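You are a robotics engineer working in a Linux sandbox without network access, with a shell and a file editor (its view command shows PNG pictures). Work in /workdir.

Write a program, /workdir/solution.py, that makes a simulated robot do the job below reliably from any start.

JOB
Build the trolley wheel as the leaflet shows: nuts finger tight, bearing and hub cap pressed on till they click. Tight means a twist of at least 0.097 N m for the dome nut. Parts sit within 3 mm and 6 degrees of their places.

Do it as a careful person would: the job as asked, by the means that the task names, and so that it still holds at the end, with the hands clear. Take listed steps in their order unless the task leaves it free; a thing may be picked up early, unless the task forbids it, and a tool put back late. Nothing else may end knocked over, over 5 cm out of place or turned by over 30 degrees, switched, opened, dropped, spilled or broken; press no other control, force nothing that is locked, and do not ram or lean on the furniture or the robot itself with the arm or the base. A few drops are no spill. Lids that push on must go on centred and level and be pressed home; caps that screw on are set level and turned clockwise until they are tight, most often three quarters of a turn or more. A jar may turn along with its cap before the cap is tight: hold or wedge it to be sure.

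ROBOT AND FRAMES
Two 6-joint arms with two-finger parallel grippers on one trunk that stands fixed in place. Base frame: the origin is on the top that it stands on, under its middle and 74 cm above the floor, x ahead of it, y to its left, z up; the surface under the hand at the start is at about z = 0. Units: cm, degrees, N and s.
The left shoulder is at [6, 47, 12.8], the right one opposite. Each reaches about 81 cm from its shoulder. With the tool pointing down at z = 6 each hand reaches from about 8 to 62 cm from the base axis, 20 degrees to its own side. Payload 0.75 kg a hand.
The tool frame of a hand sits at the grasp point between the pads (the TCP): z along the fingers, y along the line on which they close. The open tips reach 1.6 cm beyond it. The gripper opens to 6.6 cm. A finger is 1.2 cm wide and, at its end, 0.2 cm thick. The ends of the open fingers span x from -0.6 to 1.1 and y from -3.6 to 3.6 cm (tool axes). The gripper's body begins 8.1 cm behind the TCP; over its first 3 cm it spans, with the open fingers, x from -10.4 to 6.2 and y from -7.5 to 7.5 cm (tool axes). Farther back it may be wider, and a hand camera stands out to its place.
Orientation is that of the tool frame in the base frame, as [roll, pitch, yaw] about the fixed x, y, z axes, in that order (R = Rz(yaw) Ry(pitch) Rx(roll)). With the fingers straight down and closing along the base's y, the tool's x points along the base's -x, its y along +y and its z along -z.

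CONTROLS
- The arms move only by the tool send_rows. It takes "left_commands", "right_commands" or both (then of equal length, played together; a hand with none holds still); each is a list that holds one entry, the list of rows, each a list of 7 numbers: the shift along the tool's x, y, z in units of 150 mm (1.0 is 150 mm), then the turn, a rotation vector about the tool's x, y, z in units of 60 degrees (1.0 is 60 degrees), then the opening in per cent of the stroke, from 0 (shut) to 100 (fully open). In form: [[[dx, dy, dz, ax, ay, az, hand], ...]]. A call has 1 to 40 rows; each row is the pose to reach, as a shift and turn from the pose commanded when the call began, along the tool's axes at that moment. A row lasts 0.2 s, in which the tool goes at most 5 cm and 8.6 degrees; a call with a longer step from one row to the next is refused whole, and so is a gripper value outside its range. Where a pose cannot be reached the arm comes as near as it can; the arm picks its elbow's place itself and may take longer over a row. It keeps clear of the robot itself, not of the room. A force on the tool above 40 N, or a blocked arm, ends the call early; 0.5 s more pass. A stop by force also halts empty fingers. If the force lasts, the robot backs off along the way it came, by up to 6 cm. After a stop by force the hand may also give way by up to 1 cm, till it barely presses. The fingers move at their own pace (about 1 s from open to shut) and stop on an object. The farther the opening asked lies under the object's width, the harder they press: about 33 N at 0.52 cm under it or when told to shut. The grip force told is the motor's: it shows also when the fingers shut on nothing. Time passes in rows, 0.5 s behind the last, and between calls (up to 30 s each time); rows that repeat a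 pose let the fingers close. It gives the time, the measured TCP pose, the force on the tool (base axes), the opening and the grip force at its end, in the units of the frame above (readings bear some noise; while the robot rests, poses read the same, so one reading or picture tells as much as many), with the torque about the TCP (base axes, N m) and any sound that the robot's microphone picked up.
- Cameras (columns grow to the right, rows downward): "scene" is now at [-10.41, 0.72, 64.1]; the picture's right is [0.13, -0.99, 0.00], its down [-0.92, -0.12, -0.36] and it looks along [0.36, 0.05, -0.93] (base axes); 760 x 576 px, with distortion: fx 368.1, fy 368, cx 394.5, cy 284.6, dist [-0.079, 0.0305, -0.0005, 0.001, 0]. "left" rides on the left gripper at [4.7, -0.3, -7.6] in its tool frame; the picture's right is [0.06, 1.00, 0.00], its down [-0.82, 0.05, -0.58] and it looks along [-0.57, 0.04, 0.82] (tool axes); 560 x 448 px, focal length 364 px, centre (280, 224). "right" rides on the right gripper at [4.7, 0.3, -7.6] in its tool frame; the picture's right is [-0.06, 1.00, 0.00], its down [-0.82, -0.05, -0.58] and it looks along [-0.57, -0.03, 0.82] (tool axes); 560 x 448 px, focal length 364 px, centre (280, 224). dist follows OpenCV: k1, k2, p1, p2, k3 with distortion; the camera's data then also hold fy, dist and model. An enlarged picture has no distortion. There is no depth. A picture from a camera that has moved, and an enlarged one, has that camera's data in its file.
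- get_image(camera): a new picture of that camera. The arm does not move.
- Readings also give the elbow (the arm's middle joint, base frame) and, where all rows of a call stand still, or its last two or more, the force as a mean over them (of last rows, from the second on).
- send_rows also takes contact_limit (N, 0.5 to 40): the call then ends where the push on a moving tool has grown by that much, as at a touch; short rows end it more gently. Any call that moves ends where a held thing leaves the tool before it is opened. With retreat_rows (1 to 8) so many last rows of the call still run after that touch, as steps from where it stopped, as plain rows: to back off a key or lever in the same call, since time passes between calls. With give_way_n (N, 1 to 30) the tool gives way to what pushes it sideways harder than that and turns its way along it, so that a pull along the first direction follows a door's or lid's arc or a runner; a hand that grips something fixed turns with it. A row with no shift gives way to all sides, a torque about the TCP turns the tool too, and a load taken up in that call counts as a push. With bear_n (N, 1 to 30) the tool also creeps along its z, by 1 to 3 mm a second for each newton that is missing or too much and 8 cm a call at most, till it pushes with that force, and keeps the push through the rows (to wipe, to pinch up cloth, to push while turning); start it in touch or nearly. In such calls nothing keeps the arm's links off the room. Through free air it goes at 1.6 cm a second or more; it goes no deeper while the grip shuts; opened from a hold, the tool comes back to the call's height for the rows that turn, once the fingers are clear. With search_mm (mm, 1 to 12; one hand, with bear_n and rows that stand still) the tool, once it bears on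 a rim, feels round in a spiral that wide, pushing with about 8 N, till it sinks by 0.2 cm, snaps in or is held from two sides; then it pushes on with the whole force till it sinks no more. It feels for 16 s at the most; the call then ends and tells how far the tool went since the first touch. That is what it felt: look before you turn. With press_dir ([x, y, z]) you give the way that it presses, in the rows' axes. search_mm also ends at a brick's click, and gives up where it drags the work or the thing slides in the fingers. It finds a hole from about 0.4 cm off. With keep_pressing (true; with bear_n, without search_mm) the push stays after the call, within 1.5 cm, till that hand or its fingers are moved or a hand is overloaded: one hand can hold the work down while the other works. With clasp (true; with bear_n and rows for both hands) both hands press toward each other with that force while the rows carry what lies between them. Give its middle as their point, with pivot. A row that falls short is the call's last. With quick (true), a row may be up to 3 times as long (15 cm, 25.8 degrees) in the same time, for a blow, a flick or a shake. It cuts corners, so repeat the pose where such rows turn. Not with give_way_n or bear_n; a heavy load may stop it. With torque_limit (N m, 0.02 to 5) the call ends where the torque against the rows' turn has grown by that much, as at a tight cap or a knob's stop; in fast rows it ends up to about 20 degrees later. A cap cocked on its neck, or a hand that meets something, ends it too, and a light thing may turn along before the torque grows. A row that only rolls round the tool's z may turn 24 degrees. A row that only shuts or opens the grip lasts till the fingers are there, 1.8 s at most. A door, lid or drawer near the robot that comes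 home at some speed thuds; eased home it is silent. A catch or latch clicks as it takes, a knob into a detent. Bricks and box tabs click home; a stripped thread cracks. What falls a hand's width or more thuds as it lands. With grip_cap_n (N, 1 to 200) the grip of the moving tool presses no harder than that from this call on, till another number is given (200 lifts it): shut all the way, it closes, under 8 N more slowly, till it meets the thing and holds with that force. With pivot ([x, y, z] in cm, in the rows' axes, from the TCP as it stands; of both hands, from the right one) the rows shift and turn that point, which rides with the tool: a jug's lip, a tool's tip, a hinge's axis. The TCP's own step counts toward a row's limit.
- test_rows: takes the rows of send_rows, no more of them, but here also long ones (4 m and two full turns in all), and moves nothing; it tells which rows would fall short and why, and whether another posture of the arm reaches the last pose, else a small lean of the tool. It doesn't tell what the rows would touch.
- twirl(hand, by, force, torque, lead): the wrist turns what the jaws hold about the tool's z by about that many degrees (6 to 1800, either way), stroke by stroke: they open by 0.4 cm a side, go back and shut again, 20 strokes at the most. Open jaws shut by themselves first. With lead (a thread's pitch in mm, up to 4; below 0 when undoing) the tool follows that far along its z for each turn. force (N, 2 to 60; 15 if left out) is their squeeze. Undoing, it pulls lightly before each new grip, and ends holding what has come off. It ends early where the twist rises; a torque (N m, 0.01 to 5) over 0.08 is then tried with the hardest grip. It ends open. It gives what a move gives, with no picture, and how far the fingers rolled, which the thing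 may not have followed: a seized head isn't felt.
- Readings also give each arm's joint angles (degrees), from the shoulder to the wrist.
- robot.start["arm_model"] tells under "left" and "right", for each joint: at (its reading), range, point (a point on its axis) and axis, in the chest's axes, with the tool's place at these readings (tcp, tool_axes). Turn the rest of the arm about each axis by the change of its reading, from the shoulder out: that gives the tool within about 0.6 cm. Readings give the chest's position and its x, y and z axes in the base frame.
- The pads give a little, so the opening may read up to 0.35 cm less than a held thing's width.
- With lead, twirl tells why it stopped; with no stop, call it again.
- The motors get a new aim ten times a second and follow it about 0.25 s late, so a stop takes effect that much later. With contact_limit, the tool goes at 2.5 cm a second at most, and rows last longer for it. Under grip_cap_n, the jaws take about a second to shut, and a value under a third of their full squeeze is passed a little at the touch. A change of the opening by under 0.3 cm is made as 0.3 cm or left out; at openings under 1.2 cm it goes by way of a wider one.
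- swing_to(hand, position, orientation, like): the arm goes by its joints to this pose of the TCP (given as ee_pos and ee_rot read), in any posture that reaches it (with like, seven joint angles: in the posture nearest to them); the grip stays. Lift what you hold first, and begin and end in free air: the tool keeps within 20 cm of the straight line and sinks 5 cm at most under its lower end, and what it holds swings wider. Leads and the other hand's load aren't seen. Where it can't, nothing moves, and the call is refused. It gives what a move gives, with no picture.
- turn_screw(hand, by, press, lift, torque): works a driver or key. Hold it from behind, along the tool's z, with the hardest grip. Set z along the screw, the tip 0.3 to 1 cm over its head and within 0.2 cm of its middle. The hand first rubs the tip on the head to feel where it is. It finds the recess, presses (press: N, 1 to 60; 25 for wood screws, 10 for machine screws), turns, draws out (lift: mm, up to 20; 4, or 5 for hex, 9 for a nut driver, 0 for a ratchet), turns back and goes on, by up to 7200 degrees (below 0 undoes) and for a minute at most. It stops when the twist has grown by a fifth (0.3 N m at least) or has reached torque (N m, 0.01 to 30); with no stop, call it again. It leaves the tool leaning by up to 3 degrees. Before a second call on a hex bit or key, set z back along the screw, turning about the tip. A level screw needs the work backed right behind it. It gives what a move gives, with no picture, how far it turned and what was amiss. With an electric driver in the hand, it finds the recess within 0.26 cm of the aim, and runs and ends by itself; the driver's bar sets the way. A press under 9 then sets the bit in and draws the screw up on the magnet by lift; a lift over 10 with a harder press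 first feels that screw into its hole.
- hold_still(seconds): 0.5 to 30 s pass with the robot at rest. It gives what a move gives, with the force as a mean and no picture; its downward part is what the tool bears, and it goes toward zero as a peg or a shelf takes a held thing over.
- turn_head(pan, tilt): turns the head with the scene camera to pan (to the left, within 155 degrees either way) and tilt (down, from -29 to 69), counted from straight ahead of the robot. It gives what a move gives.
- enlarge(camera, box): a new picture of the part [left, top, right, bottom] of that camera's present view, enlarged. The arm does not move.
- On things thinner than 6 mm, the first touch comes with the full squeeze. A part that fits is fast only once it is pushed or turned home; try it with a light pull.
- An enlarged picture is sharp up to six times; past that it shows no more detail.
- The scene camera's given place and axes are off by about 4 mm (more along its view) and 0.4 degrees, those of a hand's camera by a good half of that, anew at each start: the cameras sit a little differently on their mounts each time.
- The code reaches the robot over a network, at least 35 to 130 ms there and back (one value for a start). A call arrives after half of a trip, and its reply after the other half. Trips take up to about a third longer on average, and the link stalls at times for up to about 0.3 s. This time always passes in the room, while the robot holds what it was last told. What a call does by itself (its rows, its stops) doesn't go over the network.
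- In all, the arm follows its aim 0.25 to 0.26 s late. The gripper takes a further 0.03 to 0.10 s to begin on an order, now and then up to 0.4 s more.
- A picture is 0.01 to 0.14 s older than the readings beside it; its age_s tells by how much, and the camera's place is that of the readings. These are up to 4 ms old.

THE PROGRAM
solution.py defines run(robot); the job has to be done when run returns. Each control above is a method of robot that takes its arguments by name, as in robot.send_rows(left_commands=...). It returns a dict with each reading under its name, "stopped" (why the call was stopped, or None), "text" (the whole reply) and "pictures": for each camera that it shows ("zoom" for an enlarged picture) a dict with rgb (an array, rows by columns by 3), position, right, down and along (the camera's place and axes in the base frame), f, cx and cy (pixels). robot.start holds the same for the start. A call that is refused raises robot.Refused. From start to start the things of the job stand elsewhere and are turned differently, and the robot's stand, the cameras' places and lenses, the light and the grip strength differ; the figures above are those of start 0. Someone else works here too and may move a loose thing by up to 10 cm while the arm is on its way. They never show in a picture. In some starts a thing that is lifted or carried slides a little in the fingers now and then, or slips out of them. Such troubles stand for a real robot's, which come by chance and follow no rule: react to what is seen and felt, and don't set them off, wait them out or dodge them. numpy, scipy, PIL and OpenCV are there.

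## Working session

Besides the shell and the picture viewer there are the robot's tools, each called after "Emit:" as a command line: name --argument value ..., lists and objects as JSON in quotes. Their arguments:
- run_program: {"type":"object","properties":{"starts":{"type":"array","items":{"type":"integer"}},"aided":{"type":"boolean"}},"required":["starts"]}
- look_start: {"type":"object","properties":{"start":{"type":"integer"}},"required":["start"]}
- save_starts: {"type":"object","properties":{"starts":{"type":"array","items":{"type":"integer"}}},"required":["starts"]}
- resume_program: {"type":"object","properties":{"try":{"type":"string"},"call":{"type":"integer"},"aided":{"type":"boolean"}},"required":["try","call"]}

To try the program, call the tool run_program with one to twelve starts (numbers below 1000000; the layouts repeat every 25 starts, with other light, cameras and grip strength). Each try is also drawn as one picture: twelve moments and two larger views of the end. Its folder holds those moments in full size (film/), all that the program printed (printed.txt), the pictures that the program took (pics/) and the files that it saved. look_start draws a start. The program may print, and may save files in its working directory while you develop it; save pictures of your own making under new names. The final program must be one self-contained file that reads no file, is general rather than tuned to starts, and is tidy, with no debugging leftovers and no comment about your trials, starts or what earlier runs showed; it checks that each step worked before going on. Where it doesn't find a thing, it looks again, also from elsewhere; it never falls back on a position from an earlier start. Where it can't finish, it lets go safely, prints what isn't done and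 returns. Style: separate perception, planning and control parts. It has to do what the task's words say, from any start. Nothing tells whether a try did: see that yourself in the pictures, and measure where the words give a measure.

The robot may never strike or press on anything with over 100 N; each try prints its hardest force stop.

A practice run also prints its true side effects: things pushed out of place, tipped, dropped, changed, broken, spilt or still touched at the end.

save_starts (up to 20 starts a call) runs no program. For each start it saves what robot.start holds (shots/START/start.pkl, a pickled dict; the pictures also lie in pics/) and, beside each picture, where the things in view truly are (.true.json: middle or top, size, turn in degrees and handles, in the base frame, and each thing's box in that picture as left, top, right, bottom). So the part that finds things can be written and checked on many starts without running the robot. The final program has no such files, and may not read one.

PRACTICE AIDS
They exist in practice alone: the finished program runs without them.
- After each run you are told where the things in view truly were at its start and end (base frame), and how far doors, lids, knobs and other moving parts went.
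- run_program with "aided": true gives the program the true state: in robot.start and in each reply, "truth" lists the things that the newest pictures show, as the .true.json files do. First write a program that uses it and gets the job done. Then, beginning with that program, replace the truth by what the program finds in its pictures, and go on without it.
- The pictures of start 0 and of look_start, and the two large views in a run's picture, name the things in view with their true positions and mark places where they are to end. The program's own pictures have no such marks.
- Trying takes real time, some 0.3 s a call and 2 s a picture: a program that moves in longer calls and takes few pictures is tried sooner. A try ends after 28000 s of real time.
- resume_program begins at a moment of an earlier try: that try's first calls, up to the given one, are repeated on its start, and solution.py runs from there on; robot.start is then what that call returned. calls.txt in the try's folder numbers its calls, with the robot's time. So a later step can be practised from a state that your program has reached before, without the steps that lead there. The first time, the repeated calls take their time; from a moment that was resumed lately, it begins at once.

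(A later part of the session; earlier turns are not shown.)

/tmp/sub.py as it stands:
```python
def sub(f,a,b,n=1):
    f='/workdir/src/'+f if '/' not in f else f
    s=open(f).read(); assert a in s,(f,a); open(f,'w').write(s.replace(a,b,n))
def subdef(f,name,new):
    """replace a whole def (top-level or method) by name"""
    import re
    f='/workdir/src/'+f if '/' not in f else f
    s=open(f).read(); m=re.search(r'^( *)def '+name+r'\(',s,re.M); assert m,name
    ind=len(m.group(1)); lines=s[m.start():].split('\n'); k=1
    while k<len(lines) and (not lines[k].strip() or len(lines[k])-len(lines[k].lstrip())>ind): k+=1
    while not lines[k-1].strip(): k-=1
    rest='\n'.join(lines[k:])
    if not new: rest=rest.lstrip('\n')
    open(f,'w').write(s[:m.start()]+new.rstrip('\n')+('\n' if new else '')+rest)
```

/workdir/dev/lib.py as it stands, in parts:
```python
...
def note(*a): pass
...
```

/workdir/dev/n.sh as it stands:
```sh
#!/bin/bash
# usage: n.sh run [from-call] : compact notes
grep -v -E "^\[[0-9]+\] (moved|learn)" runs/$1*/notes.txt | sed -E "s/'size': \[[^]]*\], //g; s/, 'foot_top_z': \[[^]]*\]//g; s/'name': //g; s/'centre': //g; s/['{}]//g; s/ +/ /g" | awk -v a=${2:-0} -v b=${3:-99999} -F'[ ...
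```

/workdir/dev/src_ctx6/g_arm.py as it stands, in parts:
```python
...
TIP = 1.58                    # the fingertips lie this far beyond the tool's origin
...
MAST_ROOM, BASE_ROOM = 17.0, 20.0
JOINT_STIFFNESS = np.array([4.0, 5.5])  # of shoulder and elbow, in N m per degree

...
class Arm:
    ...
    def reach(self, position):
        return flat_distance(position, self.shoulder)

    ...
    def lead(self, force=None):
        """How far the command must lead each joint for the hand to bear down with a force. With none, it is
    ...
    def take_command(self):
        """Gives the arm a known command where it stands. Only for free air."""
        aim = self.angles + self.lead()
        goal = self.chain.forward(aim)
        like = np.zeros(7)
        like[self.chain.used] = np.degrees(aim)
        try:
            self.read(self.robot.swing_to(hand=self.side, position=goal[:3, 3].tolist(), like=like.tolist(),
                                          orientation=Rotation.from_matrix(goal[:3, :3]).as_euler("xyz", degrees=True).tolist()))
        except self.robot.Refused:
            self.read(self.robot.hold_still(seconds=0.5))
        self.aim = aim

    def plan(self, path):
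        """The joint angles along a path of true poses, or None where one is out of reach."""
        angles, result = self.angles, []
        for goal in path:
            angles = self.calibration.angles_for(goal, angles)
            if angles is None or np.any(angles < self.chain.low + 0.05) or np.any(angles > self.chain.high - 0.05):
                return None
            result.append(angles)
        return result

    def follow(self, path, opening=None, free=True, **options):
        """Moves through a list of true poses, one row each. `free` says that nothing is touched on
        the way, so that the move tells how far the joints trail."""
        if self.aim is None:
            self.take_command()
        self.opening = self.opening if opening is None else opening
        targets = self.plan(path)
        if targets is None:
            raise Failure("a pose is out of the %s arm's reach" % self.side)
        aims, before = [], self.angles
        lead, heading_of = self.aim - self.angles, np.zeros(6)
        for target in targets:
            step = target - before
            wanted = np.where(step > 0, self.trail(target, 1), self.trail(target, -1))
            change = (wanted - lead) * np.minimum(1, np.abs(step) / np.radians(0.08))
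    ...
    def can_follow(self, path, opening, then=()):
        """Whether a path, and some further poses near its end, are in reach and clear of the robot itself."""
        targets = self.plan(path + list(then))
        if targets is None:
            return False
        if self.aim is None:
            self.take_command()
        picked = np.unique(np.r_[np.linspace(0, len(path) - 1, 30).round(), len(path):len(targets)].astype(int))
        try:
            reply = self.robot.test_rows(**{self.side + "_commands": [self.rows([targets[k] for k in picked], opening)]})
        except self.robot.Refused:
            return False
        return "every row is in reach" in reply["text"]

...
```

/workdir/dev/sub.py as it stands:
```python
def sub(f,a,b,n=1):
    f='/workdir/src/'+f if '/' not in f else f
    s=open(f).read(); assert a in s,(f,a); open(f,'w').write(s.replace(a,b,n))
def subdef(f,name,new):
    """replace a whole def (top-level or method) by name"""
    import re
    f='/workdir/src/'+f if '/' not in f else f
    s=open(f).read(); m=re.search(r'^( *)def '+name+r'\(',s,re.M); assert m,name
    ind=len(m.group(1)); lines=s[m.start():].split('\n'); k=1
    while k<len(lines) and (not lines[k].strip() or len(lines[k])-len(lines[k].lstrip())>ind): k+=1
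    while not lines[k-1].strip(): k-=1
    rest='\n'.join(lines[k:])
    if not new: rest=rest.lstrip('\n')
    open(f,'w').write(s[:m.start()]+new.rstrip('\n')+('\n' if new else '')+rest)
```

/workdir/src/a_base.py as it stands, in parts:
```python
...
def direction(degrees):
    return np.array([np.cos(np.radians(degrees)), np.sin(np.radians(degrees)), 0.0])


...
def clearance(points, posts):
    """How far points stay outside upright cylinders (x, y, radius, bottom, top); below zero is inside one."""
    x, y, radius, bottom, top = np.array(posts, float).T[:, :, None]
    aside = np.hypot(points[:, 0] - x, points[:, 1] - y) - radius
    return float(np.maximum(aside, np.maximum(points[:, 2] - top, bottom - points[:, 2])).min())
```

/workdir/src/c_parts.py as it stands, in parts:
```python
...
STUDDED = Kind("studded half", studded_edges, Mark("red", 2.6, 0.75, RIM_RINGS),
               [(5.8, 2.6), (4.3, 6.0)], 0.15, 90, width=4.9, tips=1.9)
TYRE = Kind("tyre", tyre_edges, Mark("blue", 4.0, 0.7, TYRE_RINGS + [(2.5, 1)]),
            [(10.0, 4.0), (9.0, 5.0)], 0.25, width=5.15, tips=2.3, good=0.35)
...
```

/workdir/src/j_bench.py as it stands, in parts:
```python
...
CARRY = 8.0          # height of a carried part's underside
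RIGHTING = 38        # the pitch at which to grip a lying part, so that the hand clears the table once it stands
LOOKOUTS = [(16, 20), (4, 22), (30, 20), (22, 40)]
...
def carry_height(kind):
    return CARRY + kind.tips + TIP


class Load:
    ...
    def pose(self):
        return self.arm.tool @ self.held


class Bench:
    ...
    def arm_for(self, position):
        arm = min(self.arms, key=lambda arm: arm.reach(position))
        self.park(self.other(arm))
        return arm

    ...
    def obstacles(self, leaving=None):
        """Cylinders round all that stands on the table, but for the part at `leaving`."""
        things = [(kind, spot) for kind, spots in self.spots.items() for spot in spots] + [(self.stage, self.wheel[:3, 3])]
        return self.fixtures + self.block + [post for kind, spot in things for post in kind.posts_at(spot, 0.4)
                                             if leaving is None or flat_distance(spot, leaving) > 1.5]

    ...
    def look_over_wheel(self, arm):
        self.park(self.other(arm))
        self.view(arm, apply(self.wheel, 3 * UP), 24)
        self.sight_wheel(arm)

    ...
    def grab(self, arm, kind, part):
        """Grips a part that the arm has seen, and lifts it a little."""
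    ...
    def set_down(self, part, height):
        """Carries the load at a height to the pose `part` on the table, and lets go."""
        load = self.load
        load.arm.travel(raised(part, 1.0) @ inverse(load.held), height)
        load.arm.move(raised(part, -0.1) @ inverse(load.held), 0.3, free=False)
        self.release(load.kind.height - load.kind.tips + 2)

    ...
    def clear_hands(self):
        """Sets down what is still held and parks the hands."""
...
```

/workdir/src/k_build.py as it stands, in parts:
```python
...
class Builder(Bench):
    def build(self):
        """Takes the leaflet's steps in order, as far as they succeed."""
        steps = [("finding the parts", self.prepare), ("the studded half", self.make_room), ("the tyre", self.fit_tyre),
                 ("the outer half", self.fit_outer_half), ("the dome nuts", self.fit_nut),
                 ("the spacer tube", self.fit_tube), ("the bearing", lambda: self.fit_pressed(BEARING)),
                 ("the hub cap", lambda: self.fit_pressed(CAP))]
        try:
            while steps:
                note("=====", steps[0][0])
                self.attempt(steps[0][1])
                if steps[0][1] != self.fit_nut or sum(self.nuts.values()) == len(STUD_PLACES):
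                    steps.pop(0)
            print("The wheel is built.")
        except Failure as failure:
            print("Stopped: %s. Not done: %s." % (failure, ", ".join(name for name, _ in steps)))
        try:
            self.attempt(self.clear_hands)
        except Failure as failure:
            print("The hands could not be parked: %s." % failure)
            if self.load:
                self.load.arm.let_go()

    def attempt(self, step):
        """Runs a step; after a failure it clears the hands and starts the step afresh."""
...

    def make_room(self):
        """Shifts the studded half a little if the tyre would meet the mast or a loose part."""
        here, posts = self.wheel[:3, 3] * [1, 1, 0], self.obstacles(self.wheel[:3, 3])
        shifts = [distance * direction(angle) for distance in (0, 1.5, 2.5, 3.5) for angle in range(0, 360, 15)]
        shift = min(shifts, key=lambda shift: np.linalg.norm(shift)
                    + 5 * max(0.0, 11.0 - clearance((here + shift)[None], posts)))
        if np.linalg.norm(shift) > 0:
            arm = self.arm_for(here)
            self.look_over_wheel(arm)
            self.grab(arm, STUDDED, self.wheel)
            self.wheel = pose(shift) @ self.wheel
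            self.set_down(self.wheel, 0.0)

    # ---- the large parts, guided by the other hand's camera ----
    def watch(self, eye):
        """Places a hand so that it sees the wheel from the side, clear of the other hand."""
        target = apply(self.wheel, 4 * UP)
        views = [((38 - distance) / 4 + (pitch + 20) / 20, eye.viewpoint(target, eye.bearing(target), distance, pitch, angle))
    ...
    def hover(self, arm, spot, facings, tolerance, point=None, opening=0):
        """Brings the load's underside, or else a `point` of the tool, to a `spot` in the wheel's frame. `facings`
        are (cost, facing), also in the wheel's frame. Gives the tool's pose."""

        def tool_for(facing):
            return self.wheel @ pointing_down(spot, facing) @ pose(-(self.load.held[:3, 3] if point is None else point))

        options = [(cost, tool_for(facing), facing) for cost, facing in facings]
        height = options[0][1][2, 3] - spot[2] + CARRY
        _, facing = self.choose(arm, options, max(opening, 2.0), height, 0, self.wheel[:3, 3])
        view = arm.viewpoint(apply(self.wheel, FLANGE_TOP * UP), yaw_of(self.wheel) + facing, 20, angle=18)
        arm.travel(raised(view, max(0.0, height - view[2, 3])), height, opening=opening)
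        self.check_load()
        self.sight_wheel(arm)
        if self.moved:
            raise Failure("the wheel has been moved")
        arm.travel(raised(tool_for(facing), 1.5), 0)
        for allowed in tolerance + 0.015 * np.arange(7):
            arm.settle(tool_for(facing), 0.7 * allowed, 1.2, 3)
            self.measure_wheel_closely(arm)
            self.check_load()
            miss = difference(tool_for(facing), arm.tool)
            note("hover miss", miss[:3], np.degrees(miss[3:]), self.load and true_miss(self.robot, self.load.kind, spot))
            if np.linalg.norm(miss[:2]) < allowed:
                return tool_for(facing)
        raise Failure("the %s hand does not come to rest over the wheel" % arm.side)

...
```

```bash
cd /workdir && cat > /tmp/ed.py <<'E'
import sys; sys.path.insert(0,'dev')
from sub import *
sub('g_arm.py','''        """Gives the arm a known command where it stands. Only for free air."""
        aim = self.angles + self.lead()
''','''        """Gives the arm a known command where it stands, but with a straight elbow bent, as that could fold
        either way. Only for free air."""
        aim = self.angles + self.lead() + max(0.0, LEAST_BEND - self.angles[2]) * np.array([0, -0.53, 1, 0, -0.47, 0])
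''')
sub('g_arm.py','''JOINT_STIFFNESS =''','''LEAST_BEND = np.radians(30)
JOINT_STIFFNESS =''')
sub('g_arm.py','''        """The joint angles along a path of true poses, or None where one is out of reach."""
''','''        """The joint angles along a path of true poses, or None where one is out of reach."""
        if self.aim is None:
            self.take_command()
''')
sub('g_arm.py','''        if self.aim is None:
            self.take_command()
        self.opening = self.opening if opening is None else opening
''','''        self.opening = self.opening if opening is None else opening
''')
sub('g_arm.py','''            return False
        if self.aim is None:
            self.take_command()
''','''            return False
''')
E
python3 /tmp/ed.py; for r in runs/036_* runs/031_* runs/033_* runs/034_*; do awk -v r=$r '/===== the bearing/{p=1} /===== the hub cap/{p=0} p&&/hover miss/{h=$0} p&&/set on/{print substr(r,6), h; } p&&/height bearing/&&!s[h]++{print "      ->",$0}' $r/notes.txt; done | sed 's/hover miss//; s/array//; s/  */ /g' | paste - - | cut -c1-190
```

```text
036_start200 [674] [0.04 0. 0.06] [ 0.18 0.11 -0.38] ('true', ([0. , 0.1, 7.3]), 0)	 -> [684] height bearing 0.82 111 0.38 0.05 12.8
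036_start200 [747] [-0.07 -0.02 0.03] [ 0.34 -0.03 0.23] ('true', ([0.1, 0.1, 7.3]), 0)	 -> [757] height bearing 0.91 124 0.32 0.02 15.09
036_start200 [807] [ 0.03 0.02 -0.06] [ 0.05 -0. 0.15] ('true', ([0. , 0.1, 7.4]), 0)	 -> [817] height bearing 0.74 101 0.12 0.02 0.36
 -> [834] height bearing 0.78 106 -0.02 0.0 0.17	036_start201 [692] [0.03 0. 0.07] [ 0.07 0. -0.23] ('true', ([ 0. , -0.1, 7.3]), 0)
 -> [702] height bearing 0.6 81 0.42 0.0 13.76	036_start201 [769] [ 0.05 0.01 -0.01] [-0.04 0.08 -0.14] ('true', ([-0.1, 0. , 7.4]), 1)
 -> [779] height bearing 0.74 101 0.12 0.02 0.34	 -> [802] height bearing 0.77 105 -0.02 0.0 0.4
036_start202 [652] [-0.08 -0. 0.03] [0.15 0.13 0.01] ('true', ([0.1, 0. , 7.3]), 0)	 -> [662] height bearing 0.74 100 0.14 0.03 0.36
 -> [679] height bearing 0.74 100 0.0 0.0 0.41	036_start203 [671] [-0. 0. 0.01] [-0. 0.17 -0.15] ('true', ([0.1, 0. , 7.3]), 0)
 -> [681] height bearing 0.78 106 0.08 0.01 0.22	 -> [700] height bearing 0.79 108 -0.02 0.0 0.26
036_start204 [676] [ 0.05 -0.01 0.02] [-0.2 -0.05 -0.49] ('true', ([0. , 0. , 7.3]), 0)	 -> [686] height bearing 0.85 115 0.1 0.01 0.13
 -> [704] height bearing 0.86 117 0.02 0.0 0.16	036_start205 [646] [-0.05 0.01 -0.08] [-0.1 -0.08 -0.3 ] ('true', ([0. , 0. , 7.4]), 0)
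 -> [656] height bearing 0.84 114 0.12 0.02 0.14	 -> [674] height bearing 0.87 118 0.02 0.01 0.17
036_start206 [664] [-0.01 0.03 -0.02] [ 0.03 -0.04 0.03] ('true', ([0. , 0. , 7.3]), 0)	 -> [674] height bearing 0.73 99 0.14 0.0 0.28
 -> [692] height bearing 0.76 103 0.0 0.0 0.22	036_start208 [681] [0.01 0.05 0.03] [0.34 0.15 0.16] ('true', ([0. , 0. , 7.3]), 0)
 -> [691] height bearing 0.74 101 0.1 0.0 0.25	 -> [709] height bearing 0.76 104 0.04 0.02 0.15
036_start209 [594] [-0.01 0.01 -0.02] [-0.05 0.02 0.03] ('true', ([0.1, 0. , 7.4]), 0)	 -> [604] height bearing 0.65 89 0.48 0.02 15.08
036_start209 [662] [ 0.05 -0.04 -0.01] [0.15 0.1 0.09] ('true', ([-0.1, 0. , 7.4]), 0)	 -> [672] height bearing 0.79 107 0.08 0.0 0.07
 -> [690] height bearing 0.82 112 0.02 0.01 0.12	036_start210 [607] [ 0.05 -0.04 0. ] [-0.09 0.14 0.29] ('true', ([0. , 0. , 7.4]), 0)
 -> [617] height bearing 0.74 100 0.24 0.08 0.24	 -> [640] height bearing 0.78 106 0.0 0.0 0.18
036_start211 [735] [-0.01 0.02 -0.1 ] [0.21 0.08 0.14] ('true', ([0.1, 0. , 7.5]), 0)	 -> [745] height bearing 0.81 110 0.14 0.01 0.33
 -> [765] height bearing 0.82 111 -0.02 0.01 0.25	031_start100 [609] [-0.04 -0.01 -0.07] [-0.18 0.18 -0.15] ('true', ([0. , 0. , 7.4]), 0)
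 -> [619] height bearing 0.81 110 0.12 0.01 0.21	 -> [647] height bearing 0.84 114 0.0 0.0 0.09
031_start101 [734] [ 0.03 0.07 -0.09] [ 0.34 -0.07 0.19] ('true', ([ 0. , -0.1, 7.4]), 1)	 -> [744] height bearing 0.84 114 0.08 0.0 0.37
 -> [762] height bearing 0.84 114 0.02 0.01 0.32	031_start102 [752] [ 0. 0.07 -0.19] [-0.18 0.01 -0.11] ('true', ([ 0.1, -0.1, 7.5]), 0)
 -> [762] height bearing 0.74 100 0.08 0.01 0.17	 -> [783] height bearing 0.76 103 0.12 0.03 0.09
031_start103 [621] [ 0.03 -0.04 -0.06] [-0.14 -0.06 0.08] ('true', ([0. , 0. , 7.4]), 0)	 -> [631] height bearing 0.75 102 0.08 0.01 0.13
 -> [650] height bearing 0.76 103 0.0 0.0 0.11	031_start104 [758] [-0.03 -0.07 -0. ] [ 0.03 -0.03 0.17] ('true', ([0. , 0.1, 7.4]), 0)
 -> [768] height bearing 0.85 116 0.18 0.02 0.25	 -> [789] height bearing 0.87 118 0.02 0.01 0.44
031_start105 [598] [ 0.05 -0.02 -0.11] [-0.04 0.12 0.03] ('true', ([0. , 0. , 7.5]), 0)	 -> [608] height bearing 0.68 93 0.44 0.02 13.2
031_start105 [664] [ 0.06 -0. -0.02] [ 0. 0.14 -0.22] ('true', ([0. , 0.1, 7.4]), 1)	 -> [674] height bearing 0.79 107 0.12 0.01 0.15
 -> [695] height bearing 0.79 107 0.04 0.0 0.12	031_start106 [854] [0.02 0.06 0.02] [-0.37 -0.04 -0.09] ('true', ([ 0. , -0.1, 7.3]), 0)
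 -> [864] height bearing 0.72 98 0.08 0.02 0.34	 -> [882] height bearing 0.71 97 -0.02 0.0 0.3
031_start108 [645] [0.01 0.01 0.04] [-0.03 -0.06 0.29] ('true', ([-0.1, 0. , 7.3]), 0)	 -> [655] height bearing 0.74 101 0.06 0.0 0.15
 -> [679] height bearing 0.76 103 0.0 0.01 0.13	031_start109 [596] [ 0.02 -0.04 -0.12] [-0.14 0.09 0.1 ] ('true', ([-0.1, 0. , 7.5]), 0)
 -> [606] height bearing 0.77 105 0.08 0.01 0.05	 -> [629] height bearing 0.79 108 0.02 0.0 0.03
031_start110 [689] [ 0.05 -0.04 -0.04] [-0.1 0.03 -0.34] ('true', ([-0.1, 0. , 7.4]), 0)	 -> [699] height bearing 0.77 105 0.18 0.01 0.41
 -> [718] height bearing 0.79 107 0.06 0.02 0.16	031_start111 [607] [-0.01 -0.05 -0.05] [-0.09 0.09 0.04] ('true', ([0.1, 0. , 7.4]), 0)
 -> [617] height bearing 0.83 113 0.08 0.02 0.13	 -> [635] height bearing 0.84 114 0.0 0.0 0.19
033_start150 [1038] [0.02 0.03 0.02] [-0.05 -0.1 0.05] ('true', ([ 0. , -0.1, 7.3]), 0)	 -> [1048] height bearing 0.79 108 0.14 0.02 0.03
 -> [1065] height bearing 0.82 112 0.04 0.01 0.04	033_start151 [1087] [ 0.02 0.06 -0.07] [ 0.04 -0.03 -0.34] ('true', ([0.1, 0. , 7.4]), 0)
 -> [1097] height bearing 0.85 115 0.12 0.03 0.29	 -> [1116] height bearing 0.86 117 -0.02 0.0 0.24
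033_start153 [1033] [0.06 0.02 0.12] [ 0.35 -0.13 -0.17] ('true', ([-0.1, 0. , 7.2]), 1)	 -> [1043] height bearing 0.74 100 0.12 0.02 0.22
 -> [1069] height bearing 0.76 103 0.0 0.0 0.3	033_start154 [868] [-0.01 -0.07 0.05] [-0.11 0.26 0.01] ('true', ([0.1, 0.1, 7.3]), 0)
 -> [878] height bearing 0.85 116 0.1 0.0 0.13	 -> [898] height bearing 0.85 116 0.0 0.0 0.13
033_start155 [926] [ 0.08 0.01 -0.03] [ 0.01 -0.25 0.1 ] ('true', ([-0.1, 0.1, 7.4]), 0)	 -> [936] height bearing 0.75 102 0.12 0.02 0.3
 -> [957] height bearing 0.79 107 -0.02 0.0 0.21	033_start157 [766] [-0.01 -0.01 0.02] [0.09 0.06 0.14] ('true', ([-0.1, 0. , 7.3]), 0)
 -> [776] height bearing 0.9 122 0.28 0.0 12.41	033_start157 [829] [-0.02 -0. -0.05] [-0.09 -0.08 -0.01] ('true', ([0. , 0. , 7.4]), 0)
 -> [839] height bearing 0.77 105 0.18 0.0 0.27	 -> [861] height bearing 0.76 104 0.04 0.01 0.18
033_start160 [957] [ 0.01 -0.04 -0.07] [ 0.08 -0.06 0.19] ('true', ([0. , 0. , 7.4]), 0)	 -> [967] height bearing 0.74 101 0.06 0.0 0.36
 -> [985] height bearing 0.76 104 0.02 0.01 0.23	033_start161 [855] [-0.06 -0.01 -0.09] [ 0.09 -0.17 0.13] ('true', ([0.1, 0. , 7.4]), 0)
 -> [865] height bearing 0.79 108 0.14 0.01 0.12	 -> [882] height bearing 0.83 113 0.02 0.0 0.15
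034_start175 [956] [ 0.02 0.03 -0.04] [-0.17 0.29 0.1 ] ('true', ([ 0. , -0.1, 7.4]), 0)	 -> [966] height bearing 0.75 102 0.1 0.01 0.3
 -> [989] height bearing 0.76 104 -0.02 0.0 0.21	034_start176 [969] [-0.04 0.05 0.01] [ 0.11 -0.11 0.02] ('true', ([0.1, 0. , 7.3]), 0)
 -> [979] height bearing 0.85 116 0.12 0.0 0.14	 -> [997] height bearing 0.85 116 0.0 0.01 0.16
034_start180 [895] [-0.02 0.01 0.07] [0.06 0.01 0.02] ('true', ([0. , 0. , 7.3]), 0)	 -> [905] height bearing 0.76 104 0.06 0.02 0.5
 -> [922] height bearing 0.77 105 -0.02 0.01 0.28	034_start181 [964] [ 0.04 -0.03 -0.05] [-0.03 0.24 -0.33] ('true', ([0. , 0. , 7.4]), 0)
 -> [974] height bearing 0.8 109 0.14 0.01 0.28	 -> [994] height bearing 0.84 114 0.0 0.01 0.1
034_start183 [803] [-0.03 0.03 -0.09] [-0.05 -0.02 -0.11] ('true', ([ 0. , -0.1, 7.4]), 0)	
```

```bash
cd /workdir && dev/n.sh 036_start211 72 112 | cut -c1-190
```

```text
[72] locate tyre 0.71 52 [ 4.86 -23.03 0.02] 0.0 0.58
[77] grabbed tyre [0.3 7.42 3.83] 5.18
[79] chose 0.01 [12.18 22.04 24.58] -0.76 20.0
[82] locate studded half 0.87 265 [16.8 1.77 -0.24] 26.73 0.32
[82] locate outer half 0.49 150 [16.75 1.97 -0.16] 26.81 0.1
[83] chose 0.0 [23.87 -0.82 11.78] 0.3 0.11
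[85] locate tyre 0.56 135 [16.09 0.26 7.31] -2.79 12.46
[85] watched [ 0.73 1.28 -1.35] [12.45 -0.61 -0. ]
[90] locate tyre 0.57 140 [16.82 1.73 5.63] -2.78 1.8
[90] watched [-0. -0.18 0.34] [-1.76 -0.37 0.01]
[93] locate tyre 0.57 140 [16.84 1.42 5.78] -2.79 0.26
[93] watched [-0.02 0.12 0.18] [ 0.12 -0.23 -0. ]
[94] tyre down [ 0.19 0.42 2.14 0.04 -0. -0.01]
[94] FAILURE the tyre does not go down over the studded half
[101] chose 2.05 [ 26.82 -20.95 3.82] 12.87 0.11
[108] chose 0.01 [ 18.3 -22.19 20.27] 0.59 0.0
[111] locate tyre 0.64 138 [ 20.11 -17.85 -0.26] 0.0 0.27
[112] chose 0.08 [ 25.53 -22.91 3.68] -6.81 0.0
```

```bash
cd /workdir && grep -E "locate (studded|wheel)|FAILURE|=====" runs/036_start211/notes.txt | cut -c1-110 | awk 'NR<=26 || NR%6==0'
```

```text
[0] ===== finding the parts
[10] locate studded half 0.91 277 [14.77  0.53  0.44] 27.35 2.27
[14] locate studded half 0.96 292 [14.98  1.96  0.03] 27.29 0.49
[17] locate studded half 0.92 273 [14.94  1.9   0.03] 26.9 0.49
[24] locate studded half 0.96 292 [14.06  2.26  0.52] 26.26 3.73
[27] locate studded half 0.97 295 [15.72  0.79  0.08] 116.32 0.26
[45] ===== the studded half
[49] locate studded half 0.89 259 [15.05  1.96  0.05] 26.42 0.54
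[52] locate studded half 0.86 227 [15.09  1.79  0.04] 26.22 0.4
[62] ===== the tyre
[82] locate studded half 0.87 265 [16.8   1.77 -0.24] 26.73 0.32
[94] FAILURE the tyre does not go down over the studded half
[126] locate studded half 0.9 266 [18.11  5.76  0.1 ] 101.12 0.06
[140] locate wheel 0.76 184 [17.64  6.21  0.02] 10.94 0.08
[141] ===== the outer half
[157] locate wheel 0.85 209 [18.42  5.86  0.28] 10.42 0.51
[180] locate wheel 0.88 255 [18.51  5.71  0.08] 10.5 0.48
[180] ===== the dome nuts
[185] locate wheel 0.92 269 [17.66  6.34  0.01] 10.76 0.36
[201] locate wheel 0.98 187 [17.69  6.23  0.01] 10.79 0.27
[210] FAILURE the dome nut has slid in the fingers
[225] locate wheel 0.92 268 [17.7   6.19  0.03] 10.77 0.21
[242] locate wheel 0.96 181 [17.58  6.09  0.07] 10.78 0.54
[318] locate wheel 0.87 189 [17.76  6.25 -0.  ] 10.43 0.14
[319] ===== the dome nuts
[340] locate wheel 0.98 171 [17.85  6.13  0.02] 10.48 0.26
[481] FAILURE the dome nut has slid in the fingers
[665] ===== the spacer tube
[748] locate wheel 0.93 198 [17.93  6.02  0.02] 5.43 0.17
[824] locate wheel 0.91 167 [17.92  6.07  0.01] 5.31 0.21
```

View /workdir/runs/036_start211/film.png

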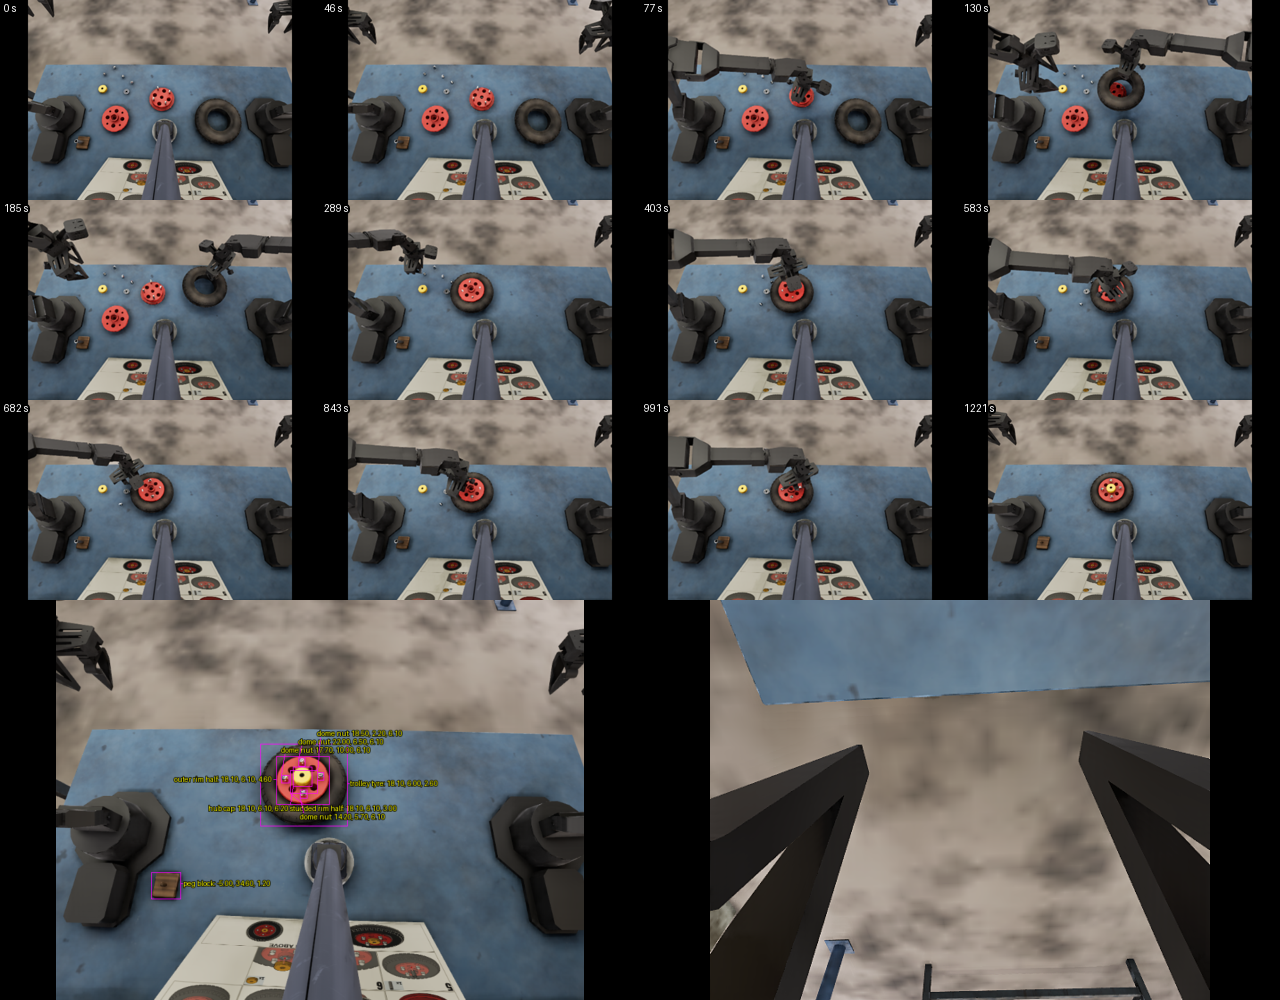

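```bash
cd /workdir && for r in runs/036_* runs/031_* runs/033_* runs/034_* runs/028_*; do awk -v r=$r '/grabbed tyre/{g=1} /grabbed outer/{g=2} g&&/watched/{printf "%s %s %s\n", substr(r,6), (g==1?"tyre":"outer"), $0; g=0}' $r/notes.txt; done | python3 -c "
import sys,re,numpy as np
R={'tyre':[],'outer':[]}
for l in sys.stdin:
    v=[float(x) for x in re.findall(r'-?\d+\.\d*',l.split('watched')[1])]
    R[l.split()[1]].append((round(np.hypot(v[3],v[4]),1),round(v[2],1),l.split()[0][4:]))
for k in R: print(k,len(R[k]),np.percentile([x[0] for x in R[k]],[10,50,90]),sorted(R[k])[-7:])
"; grep -H -E "FAILURE.*(tyre|outer)" runs/0{28,31,33,34,36}_*/notes.txt | grep -v "no longer" | cut -c6-130; grep -h "tyre down" runs/0{31,33,34,36}_*/notes.txt | sed 's/.*down//' | tr -d '[]' | awk '{print $3}' | sort -n | tr '\n' ' '
```

```text
tyre 61 [1.2 1.7 2.7] [(np.float64(2.7), -1.2, 'start160'), (np.float64(2.9), -0.3, 'start107'), (np.float64(3.2), -0.4, 'start30'), (np.float64(5.0), -0.6, 'start29'), (np.float64(5.2), -0.7, 'start27'), (np.float64(7.3), -1.0, 'start36'), (np.float64(12.5), -1.4, 'start211')]
outer 61 [0.1 0.3 0.6] [(np.float64(0.6), -2.0, 'start200'), (np.float64(0.6), -1.9, 'start25'), (np.float64(0.6), -1.8, 'start31'), (np.float64(0.6), -1.4, 'start150'), (np.float64(0.7), -1.9, 'start26'), (np.float64(0.8), -2.0, 'start153'), (np.float64(0.8), -1.5, 'start206')]
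028_start28/notes.txt:[75] FAILURE the tyre does not sit right
028_start28/notes.txt:[92] FAILURE the fingers missed the tyre
031_start110/notes.txt:[117] FAILURE the outer half does not go down over the studs
033_start151/notes.txt:[185] FAILURE the outer half does not go down over the studs
036_start211/notes.txt:[94] FAILURE the tyre does not go down over the studded half
-0.14 -0.09 -0.08 -0.07 -0.06 -0.05 -0.05 -0.04 -0.02 -0.02 -0.02 -0.02 0. 0.01 0.01 0.03 0.04 0.05 0.06 0.06 0.07 0.11 0.13 0.13 0.13 0.13 0.14 0.24 0.31 0.41 0.47 0.56 0.66 0.7 0.71 0.77 0.81 0.87 0.89 0.89 0.91 0.91 0.92 0.95 0.98 1. 1.01 2.14 
```

```bash
cd /workdir && grep -h -E "FAILURE" runs/0{28,31,33,34,36}_*/notes.txt | grep -v -E "on purpose|left arm's reach" | sed 's/^\[[0-9]*\] FAILURE //; s/stopped in row [0-9]* ([a-z]* hand): //; s/left\|right/X/' | cut -c1-70 | sort | uniq -c | sort -rn; grep -H "no longer" runs/0{28,31,33,34,36}_*/notes.txt | sed 's/runs.//; s/.notes.txt//; s/FAILURE the//; s/ is no longer.*//' | tr '\n' ';'; echo; for r in runs/036_*; do awk -v r=$r '/grabbed tyre/{g=1;n=0} g&&/chose/{n++; if(n==2){print substr(r,10),$0; g=0}}' $r/notes.txt; done
```

```text
     19 the dome nut is no longer where it was
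     15 the dome nut has slid in the fingers
     12 the X hand has no room there
      6 the bearing lay cocked on the hub
      6 the X arm was stopped: the held thing left the tool; the commanded pos
      6 the X arm was stopped: the force on the tool passed its limit at 40 N 
      6 no bearing was found
      5 the tyre is no longer where it was
      5 no spacer tube was found
      5 no dome nut was found
      4 the lying spacer tube is no longer where it was
      4 the lying dome nut is no longer where it was
      2 the outer half does not go down over the studs
      2 the fingers missed the dome nut
      2 the fingers missed the bearing
      2 the bearing is not on the hub
      2 the X arm was stopped: it fell short
      1 the wheel is not where it was
      1 the tyre does not sit X
      1 the tyre does not go down over the studded half
      1 the spacer tube is not on the hub
      1 the outer half is no longer where it was
      1 the nut is not between the fingers
      1 the nut has come off its stud
      1 the fingers missed the tyre
      1 the X arm was stopped: the force on the tool passed its limit at 43 N 
028_start25:[117]  tyre;028_start26:[150]  dome nut;028_start28:[222]  dome nut;028_start29:[116]  dome nut;028_start34:[128]  dome nut;031_start100:[249]  dome nut;031_start101:[426]  dome nut;031_start103:[131]  dome nut;031_start104:[163]  tyre;033_start151:[649]  lying dome nut;033_start151:[771]  lying dome nut;033_start151:[788]  lying dome nut;033_start152:[665]  dome nut;033_start152:[780]  dome nut;033_start153:[653]  dome nut;033_start154:[90]  outer half;033_start155:[563]  lying dome nut;033_start155:[580]  dome nut;033_start156:[769]  dome nut;033_start156:[783]  dome nut;033_start156:[798]  dome nut;033_start156:[812]  dome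 nut;033_start158:[159]  dome nut;033_start159:[739]  lying spacer tube;033_start159:[754]  lying spacer tube;033_start159:[790]  lying spacer tube;033_start159:[806]  lying spacer tube;034_start175:[176]  dome nut;034_start176:[75]  tyre;034_start177:[53]  tyre;034_start180:[72]  tyre;034_start186:[372]  dome nut;036_start203:[145]  dome nut;
start200 [149] chose 0.61 [17.9   2.16 11.88] 54.65 0.21
start201 [85] chose 0.26 [25.12  2.18 11.78] 23.85 0.26
start202 [61] chose 0.04 [27.41  2.16 11.9 ] -3.25 0.3
start203 [76] chose 0.03 [27.83  1.48 11.89] -2.61 0.19
start204 [64] chose 0.52 [21.27 -1.33 11.82] -47.1 0.13
start205 [92] chose 1.06 [13.22 -2.59 11.97] 95.41 0.1
start206 [88] chose 0.07 [24.73  2.88 11.79] -6.36 0.19
start208 [65] chose 0.09 [23.45 -1.44 11.9 ] -7.76 0.11
start209 [57] chose 0.05 [25.78 -2.27 11.86] -4.49 0.14
start210 [62] chose 0.07 [24.27 -2.12 11.85] -5.85 0.1
start211 [83] chose 0.0 [23.87 -0.82 11.78] 0.3 0.11
start211 [127] chose 0.17 [24.26  1.67 11.88] -14.95 0.12
```

```bash
cd /workdir && cat > /tmp/ed.py <<'E'
import sys; sys.path.insert(0,'dev')
from sub import *
sub('j_bench.py','''    return CARRY + kind.tips + TIP
''','''    return CARRY + kind.tips + TIP + (TYRE_SAG if kind is TYRE else 0.0)
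''')
sub('j_bench.py','''RIGHTING = 38 ''','''TYRE_SAG = 3.0       # how far the tyre's free side may hang down
RIGHTING = 38 ''')
subdef('k_build.py','make_room','''    def make_room(self):
        """Shifts the studded half a little if the tyre would meet the mast or a loose part, or lie too far from an arm."""
        here, posts = self.wheel[:3, 3] * [1, 1, 0], self.obstacles(self.wheel[:3, 3])

        def cost(shift):
            cramped = 11.0 - clearance((here + shift)[None], posts)
            too_far = max(arm.reach(here + shift) for arm in self.arms) - 59.0
            return np.linalg.norm(shift) + 5 * max(0.0, cramped) + 5 * max(0.0, too_far)

        shift = min((distance * direction(angle) for distance in (0, 1.5, 2.5, 3.5) for angle in range(0, 360, 15)), key=cost)
        if np.linalg.norm(shift) > 0:
            arm = self.arm_for(here)
            self.look_over_wheel(arm)
            self.grab(arm, STUDDED, self.wheel)
            self.wheel = pose(shift) @ self.wheel
            self.set_down(self.wheel, 0.0)
''')
E
python3 /tmp/ed.py; cat > dev/x14.py <<'E'
def experiment(robot):
    b=Builder(robot)
    for s in (b.prepare,b.make_room,b.fit_tyre,b.fit_outer_half): note('=====',s.__name__); b.attempt(s)
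    b.clear_hands(); print('outer on')
E
python3 dev/build.py dev/x14.py
```

```text
(no output)
```

Emit:
run_program --starts '[207,211,205,204,80,230]' --aided true

```text
start 207: the program ran to its end; ended at 229 s after 152 calls; force stops 0; side effects: none; picture: runs/037_start207/film.png
truly, at the start (base frame, cm): studded rim half middle [18.9, 0.5, 3.0], turned -46.0 degrees; trolley tyre middle [17.3, 24.8, 2.5], turned -79.0 degrees; outer rim half middle [25.4, -20.1, 2.0], turned -40.0 degrees; spacer tube middle [28.2, -35.0, 3.4], turned -98.0 degrees; dome nut middle [7.5, -22.0, 0.9], turned -66.0 degrees; dome nut middle [10.8, -11.7, 0.9], turned -82.0 degrees; dome nut middle [14.4, -24.3, 0.9], turned -90.0 degrees; dome nut middle [0.0, -23.6, 0.9], turned -66.0 degrees; wheel bearing middle [12.1, -17.1, 0.4], turned -72.0 degrees; hub cap middle [4.6, -28.7, 0.7], turned -104.0 degrees; leaflet middle [43.5, 11.7, 13.3], turned -82.0 degrees; peg block middle [28.2, -35.0, 1.2], turned -98.0 degrees
truly, at the end (base frame, cm): studded rim half middle [18.8, 0.5, 3.0], turned -48.0 degrees; trolley tyre middle [18.8, 0.5, 2.6], turned -128.0 degrees; outer rim half middle [18.7, 0.5, 4.6], turned -48.0 degrees; spacer tube middle [28.2, -35.0, 3.4], turned -98.0 degrees; dome nut middle [7.5, -22.0, 0.9], turned -66.0 degrees; dome nut middle [10.8, -11.7, 0.9], turned -82.0 degrees; dome nut middle [14.4, -24.3, 0.9], turned -90.0 degrees; dome nut middle [0.0, -23.6, 0.9], turned -66.0 degrees; wheel bearing middle [12.1, -17.1, 0.4], turned -72.0 degrees; hub cap middle [4.6, -28.7, 0.7], turned -104.0 degrees; peg block middle [28.2, -35.0, 1.2], turned -98.0 degrees; leaflet middle [43.5, 11.7, 13.3],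 turned -82.0 degrees
outer on

start 211: the program ran to its end; ended at 229 s after 156 calls; force stops 0; side effects: none; picture: runs/037_start211/film.png
truly, at the start (base frame, cm): studded rim half middle [15.5, 1.5, 3.0], turned 117.0 degrees; trolley tyre middle [5.0, -22.8, 2.5], turned 74.0 degrees; outer rim half middle [5.4, 21.5, 2.0], turned 130.0 degrees; spacer tube middle [-5.0, 34.6, 3.4], turned 89.0 degrees; dome nut middle [23.9, 16.3, 0.9], turned 96.0 degrees; dome nut middle [27.1, 21.1, 0.9], turned 86.0 degrees; dome nut middle [32.4, 26.2, 0.9], turned 85.0 degrees; dome nut middle [28.4, 30.7, 0.9], turned 92.0 degrees; wheel bearing middle [19.0, 18.4, 0.4], turned 81.0 degrees; hub cap middle [20.2, 30.1, 0.7], turned 73.0 degrees
truly, at the end (base frame, cm): studded rim half middle [17.2, 1.5, 3.0], turned 118.0 degrees; trolley tyre middle [17.2, 1.5, 2.6], turned 75.0 degrees; outer rim half middle [17.2, 1.5, 4.6], turned 117.0 degrees; spacer tube middle [-5.0, 34.6, 3.4], turned 89.0 degrees; dome nut middle [23.9, 16.3, 0.9], turned 96.0 degrees; dome nut middle [27.1, 21.1, 0.9], turned 86.0 degrees; dome nut middle [32.4, 26.2, 0.9], turned 85.0 degrees; dome nut middle [28.4, 30.7, 0.9], turned 92.0 degrees; wheel bearing middle [19.0, 18.4, 0.4], turned 81.0 degrees; hub cap middle [20.2, 30.1, 0.7], turned 73.0 degrees; peg block middle [-5.0, 34.6, 1.2], turned 89.0 degrees
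outer on

start 205: the program ran to its end; ended at 235 s after 147 calls; force stops 0; side effects: none; picture: runs/037_start205/film.png
truly, at the start (base frame, cm): studded rim half middle [13.8, -10.4, 3.0], turned -37.0 degrees; trolley tyre middle [22.4, 18.7, 2.5], turned -68.0 degrees; outer rim half middle [25.3, -32.4, 2.0], turned -64.0 degrees; spacer tube middle [28.2, -45.2, 3.4], turned -105.0 degrees; dome nut middle [1.8, -14.5, 0.9], turned -84.0 degrees; dome nut middle [12.1, -31.4, 0.9], turned -108.0 degrees; dome nut middle [9.1, -22.7, 0.9], turned -100.0 degrees; dome nut middle [8.2, -28.1, 0.9], turned -74.0 degrees; wheel bearing middle [13.2, -26.5, 0.4], turned -108.0 degrees; hub cap middle [2.3, -25.6, 0.7], turned -96.0 degrees; peg block middle [28.2, -45.2, 1.2], turned -105.0 degrees; leaflet middle [50.5, -12.4, 13.3], turned -86.0 degrees
truly, at the end (base frame, cm): studded rim half middle [15.3, -10.5, 3.0], turned -36.0 degrees; trolley tyre middle [15.3, -10.4, 2.6], turned -15.0 degrees; outer rim half middle [15.4, -10.4, 4.6], turned -36.0 degrees; spacer tube middle [28.2, -45.2, 3.4], turned -105.0 degrees; dome nut middle [1.8, -14.5, 0.9], turned -84.0 degrees; dome nut middle [12.1, -31.4, 0.9], turned -108.0 degrees; dome nut middle [9.1, -22.7, 0.9], turned -100.0 degrees; dome nut middle [8.2, -28.1, 0.9], turned -74.0 degrees; wheel bearing middle [13.2, -26.5, 0.4], turned -108.0 degrees; hub cap middle [2.3, -25.6, 0.7], turned -96.0 degrees; peg block middle [28.2, -45.2, 1.2], turned -105.0 degrees; leaflet middle [50.5, -12.4, 13.3], turned -86.0 degrees
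outer on

start 204: the program ran to its end; ended at 196 s after 141 calls; force stops 0; side effects: none; picture: runs/037_start204/film.png
truly, at the start (base frame, cm): studded rim half middle [18.1, 5.9, 3.0], turned 163.0 degrees; trolley tyre middle [21.6, -22.6, 2.5], turned 126.0 degrees; outer rim half middle [7.2, 25.2, 2.0], turned 169.0 degrees; spacer tube middle [19.7, 42.3, 3.4], turned 109.0 degrees; dome nut middle [34.2, 19.0, 0.9], turned 113.0 degrees; dome nut middle [28.6, 30.8, 0.9], turned 91.0 degrees; dome nut middle [30.2, 19.1, 0.9], turned 103.0 degrees; dome nut middle [34.7, 25.5, 0.9], turned 109.0 degrees; wheel bearing middle [17.4, 27.1, 0.4], turned 81.0 degrees; hub cap middle [29.3, 36.5, 0.7], turned 95.0 degrees; peg block middle [19.7, 42.3, 1.2], turned 109.0 degrees
truly, at the end (base frame, cm): studded rim half middle [18.1, 5.8, 3.0], turned 162.0 degrees; trolley tyre middle [18.1, 5.9, 2.6], turned 113.0 degrees; outer rim half middle [18.1, 5.9, 4.6], turned 163.0 degrees; spacer tube middle [19.7, 42.3, 3.4], turned 109.0 degrees; dome nut middle [34.2, 19.0, 0.9], turned 113.0 degrees; dome nut middle [28.6, 30.8, 0.9], turned 91.0 degrees; dome nut middle [30.2, 19.1, 0.9], turned 103.0 degrees; dome nut middle [34.7, 25.5, 0.9], turned 109.0 degrees; wheel bearing middle [17.4, 27.1, 0.4], turned 81.0 degrees; hub cap middle [29.3, 36.5, 0.7], turned 95.0 degrees; peg block middle [19.7, 42.3, 1.2], turned 109.0 degrees
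outer on

start 80: the program ran to its end; ended at 199 s after 140 calls; force stops 0; side effects: none; picture: runs/037_start80/film.png
truly, at the start (base frame, cm): studded rim half middle [13.8, -10.4, 3.0], turned -37.0 degrees; trolley tyre middle [22.4, 18.7, 2.5], turned -68.0 degrees; outer rim half middle [25.3, -32.4, 2.0], turned -64.0 degrees; spacer tube middle [28.2, -45.2, 3.4], turned -105.0 degrees; dome nut middle [1.8, -14.5, 0.9], turned -84.0 degrees; dome nut middle [12.1, -31.4, 0.9], turned -108.0 degrees; dome nut middle [9.1, -22.7, 0.9], turned -100.0 degrees; dome nut middle [8.2, -28.1, 0.9], turned -74.0 degrees; wheel bearing middle [13.2, -26.5, 0.4], turned -108.0 degrees; hub cap middle [2.3, -25.6, 0.7], turned -96.0 degrees; peg block middle [28.2, -45.2, 1.2], turned -105.0 degrees; leaflet middle [50.5, -12.4, 13.3], turned -86.0 degrees
truly, at the end (base frame, cm): studded rim half middle [13.8, -10.4, 3.0], turned -37.0 degrees; trolley tyre middle [13.7, -10.4, 2.6], turned -15.0 degrees; outer rim half middle [13.8, -10.4, 4.6], turned -37.0 degrees; spacer tube middle [28.2, -45.2, 3.4], turned -105.0 degrees; dome nut middle [1.8, -14.5, 0.9], turned -84.0 degrees; dome nut middle [12.1, -31.4, 0.9], turned -108.0 degrees; dome nut middle [9.1, -22.7, 0.9], turned -100.0 degrees; dome nut middle [8.2, -28.1, 0.9], turned -74.0 degrees; wheel bearing middle [13.2, -26.5, 0.4], turned -108.0 degrees; hub cap middle [2.3, -25.6, 0.7], turned -96.0 degrees; peg block middle [28.2, -45.2, 1.2], turned -105.0 degrees; leaflet middle [50.5, -12.4, 13.3], turned -86.0 degrees
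outer on

start 230: the program ran to its end; ended at 271 s after 184 calls; force stops 0; side effects: none; picture: runs/037_start230/film.png
truly, at the start (base frame, cm): studded rim half middle [13.8, -10.4, 3.0], turned -37.0 degrees; trolley tyre middle [22.4, 18.7, 2.5], turned -68.0 degrees; outer rim half middle [25.3, -32.4, 2.0], turned -64.0 degrees; spacer tube middle [28.2, -45.2, 3.4], turned -105.0 degrees; dome nut middle [1.8, -14.5, 0.9], turned -84.0 degrees; dome nut middle [12.1, -31.4, 0.9], turned -108.0 degrees; dome nut middle [9.1, -22.7, 0.9], turned -100.0 degrees; dome nut middle [8.2, -28.1, 0.9], turned -74.0 degrees; wheel bearing middle [13.2, -26.5, 0.4], turned -108.0 degrees; hub cap middle [2.3, -25.6, 0.7], turned -96.0 degrees; peg block middle [28.2, -45.2, 1.2], turned -105.0 degrees; leaflet middle [50.5, -12.4, 13.3], turned -86.0 degrees
truly, at the end (base frame, cm): studded rim half middle [14.8, -11.1, 3.0], turned -36.0 degrees; trolley tyre middle [14.8, -11.1, 2.6], turned -60.0 degrees; outer rim half middle [14.8, -11.1, 4.6], turned -36.0 degrees; spacer tube middle [28.2, -45.2, 3.4], turned -105.0 degrees; dome nut middle [1.8, -14.5, 0.9], turned -84.0 degrees; dome nut middle [12.1, -31.4, 0.9], turned -108.0 degrees; dome nut middle [9.1, -22.7, 0.9], turned -100.0 degrees; dome nut middle [8.2, -28.1, 0.9], turned -74.0 degrees; wheel bearing middle [13.2, -26.5, 0.4], turned -108.0 degrees; hub cap middle [2.3, -25.6, 0.7], turned -96.0 degrees; peg block middle [28.2, -45.2, 1.2], turned -105.0 degrees; leaflet middle [50.5, -12.4, 13.3], turned -86.0 degrees
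outer on
```

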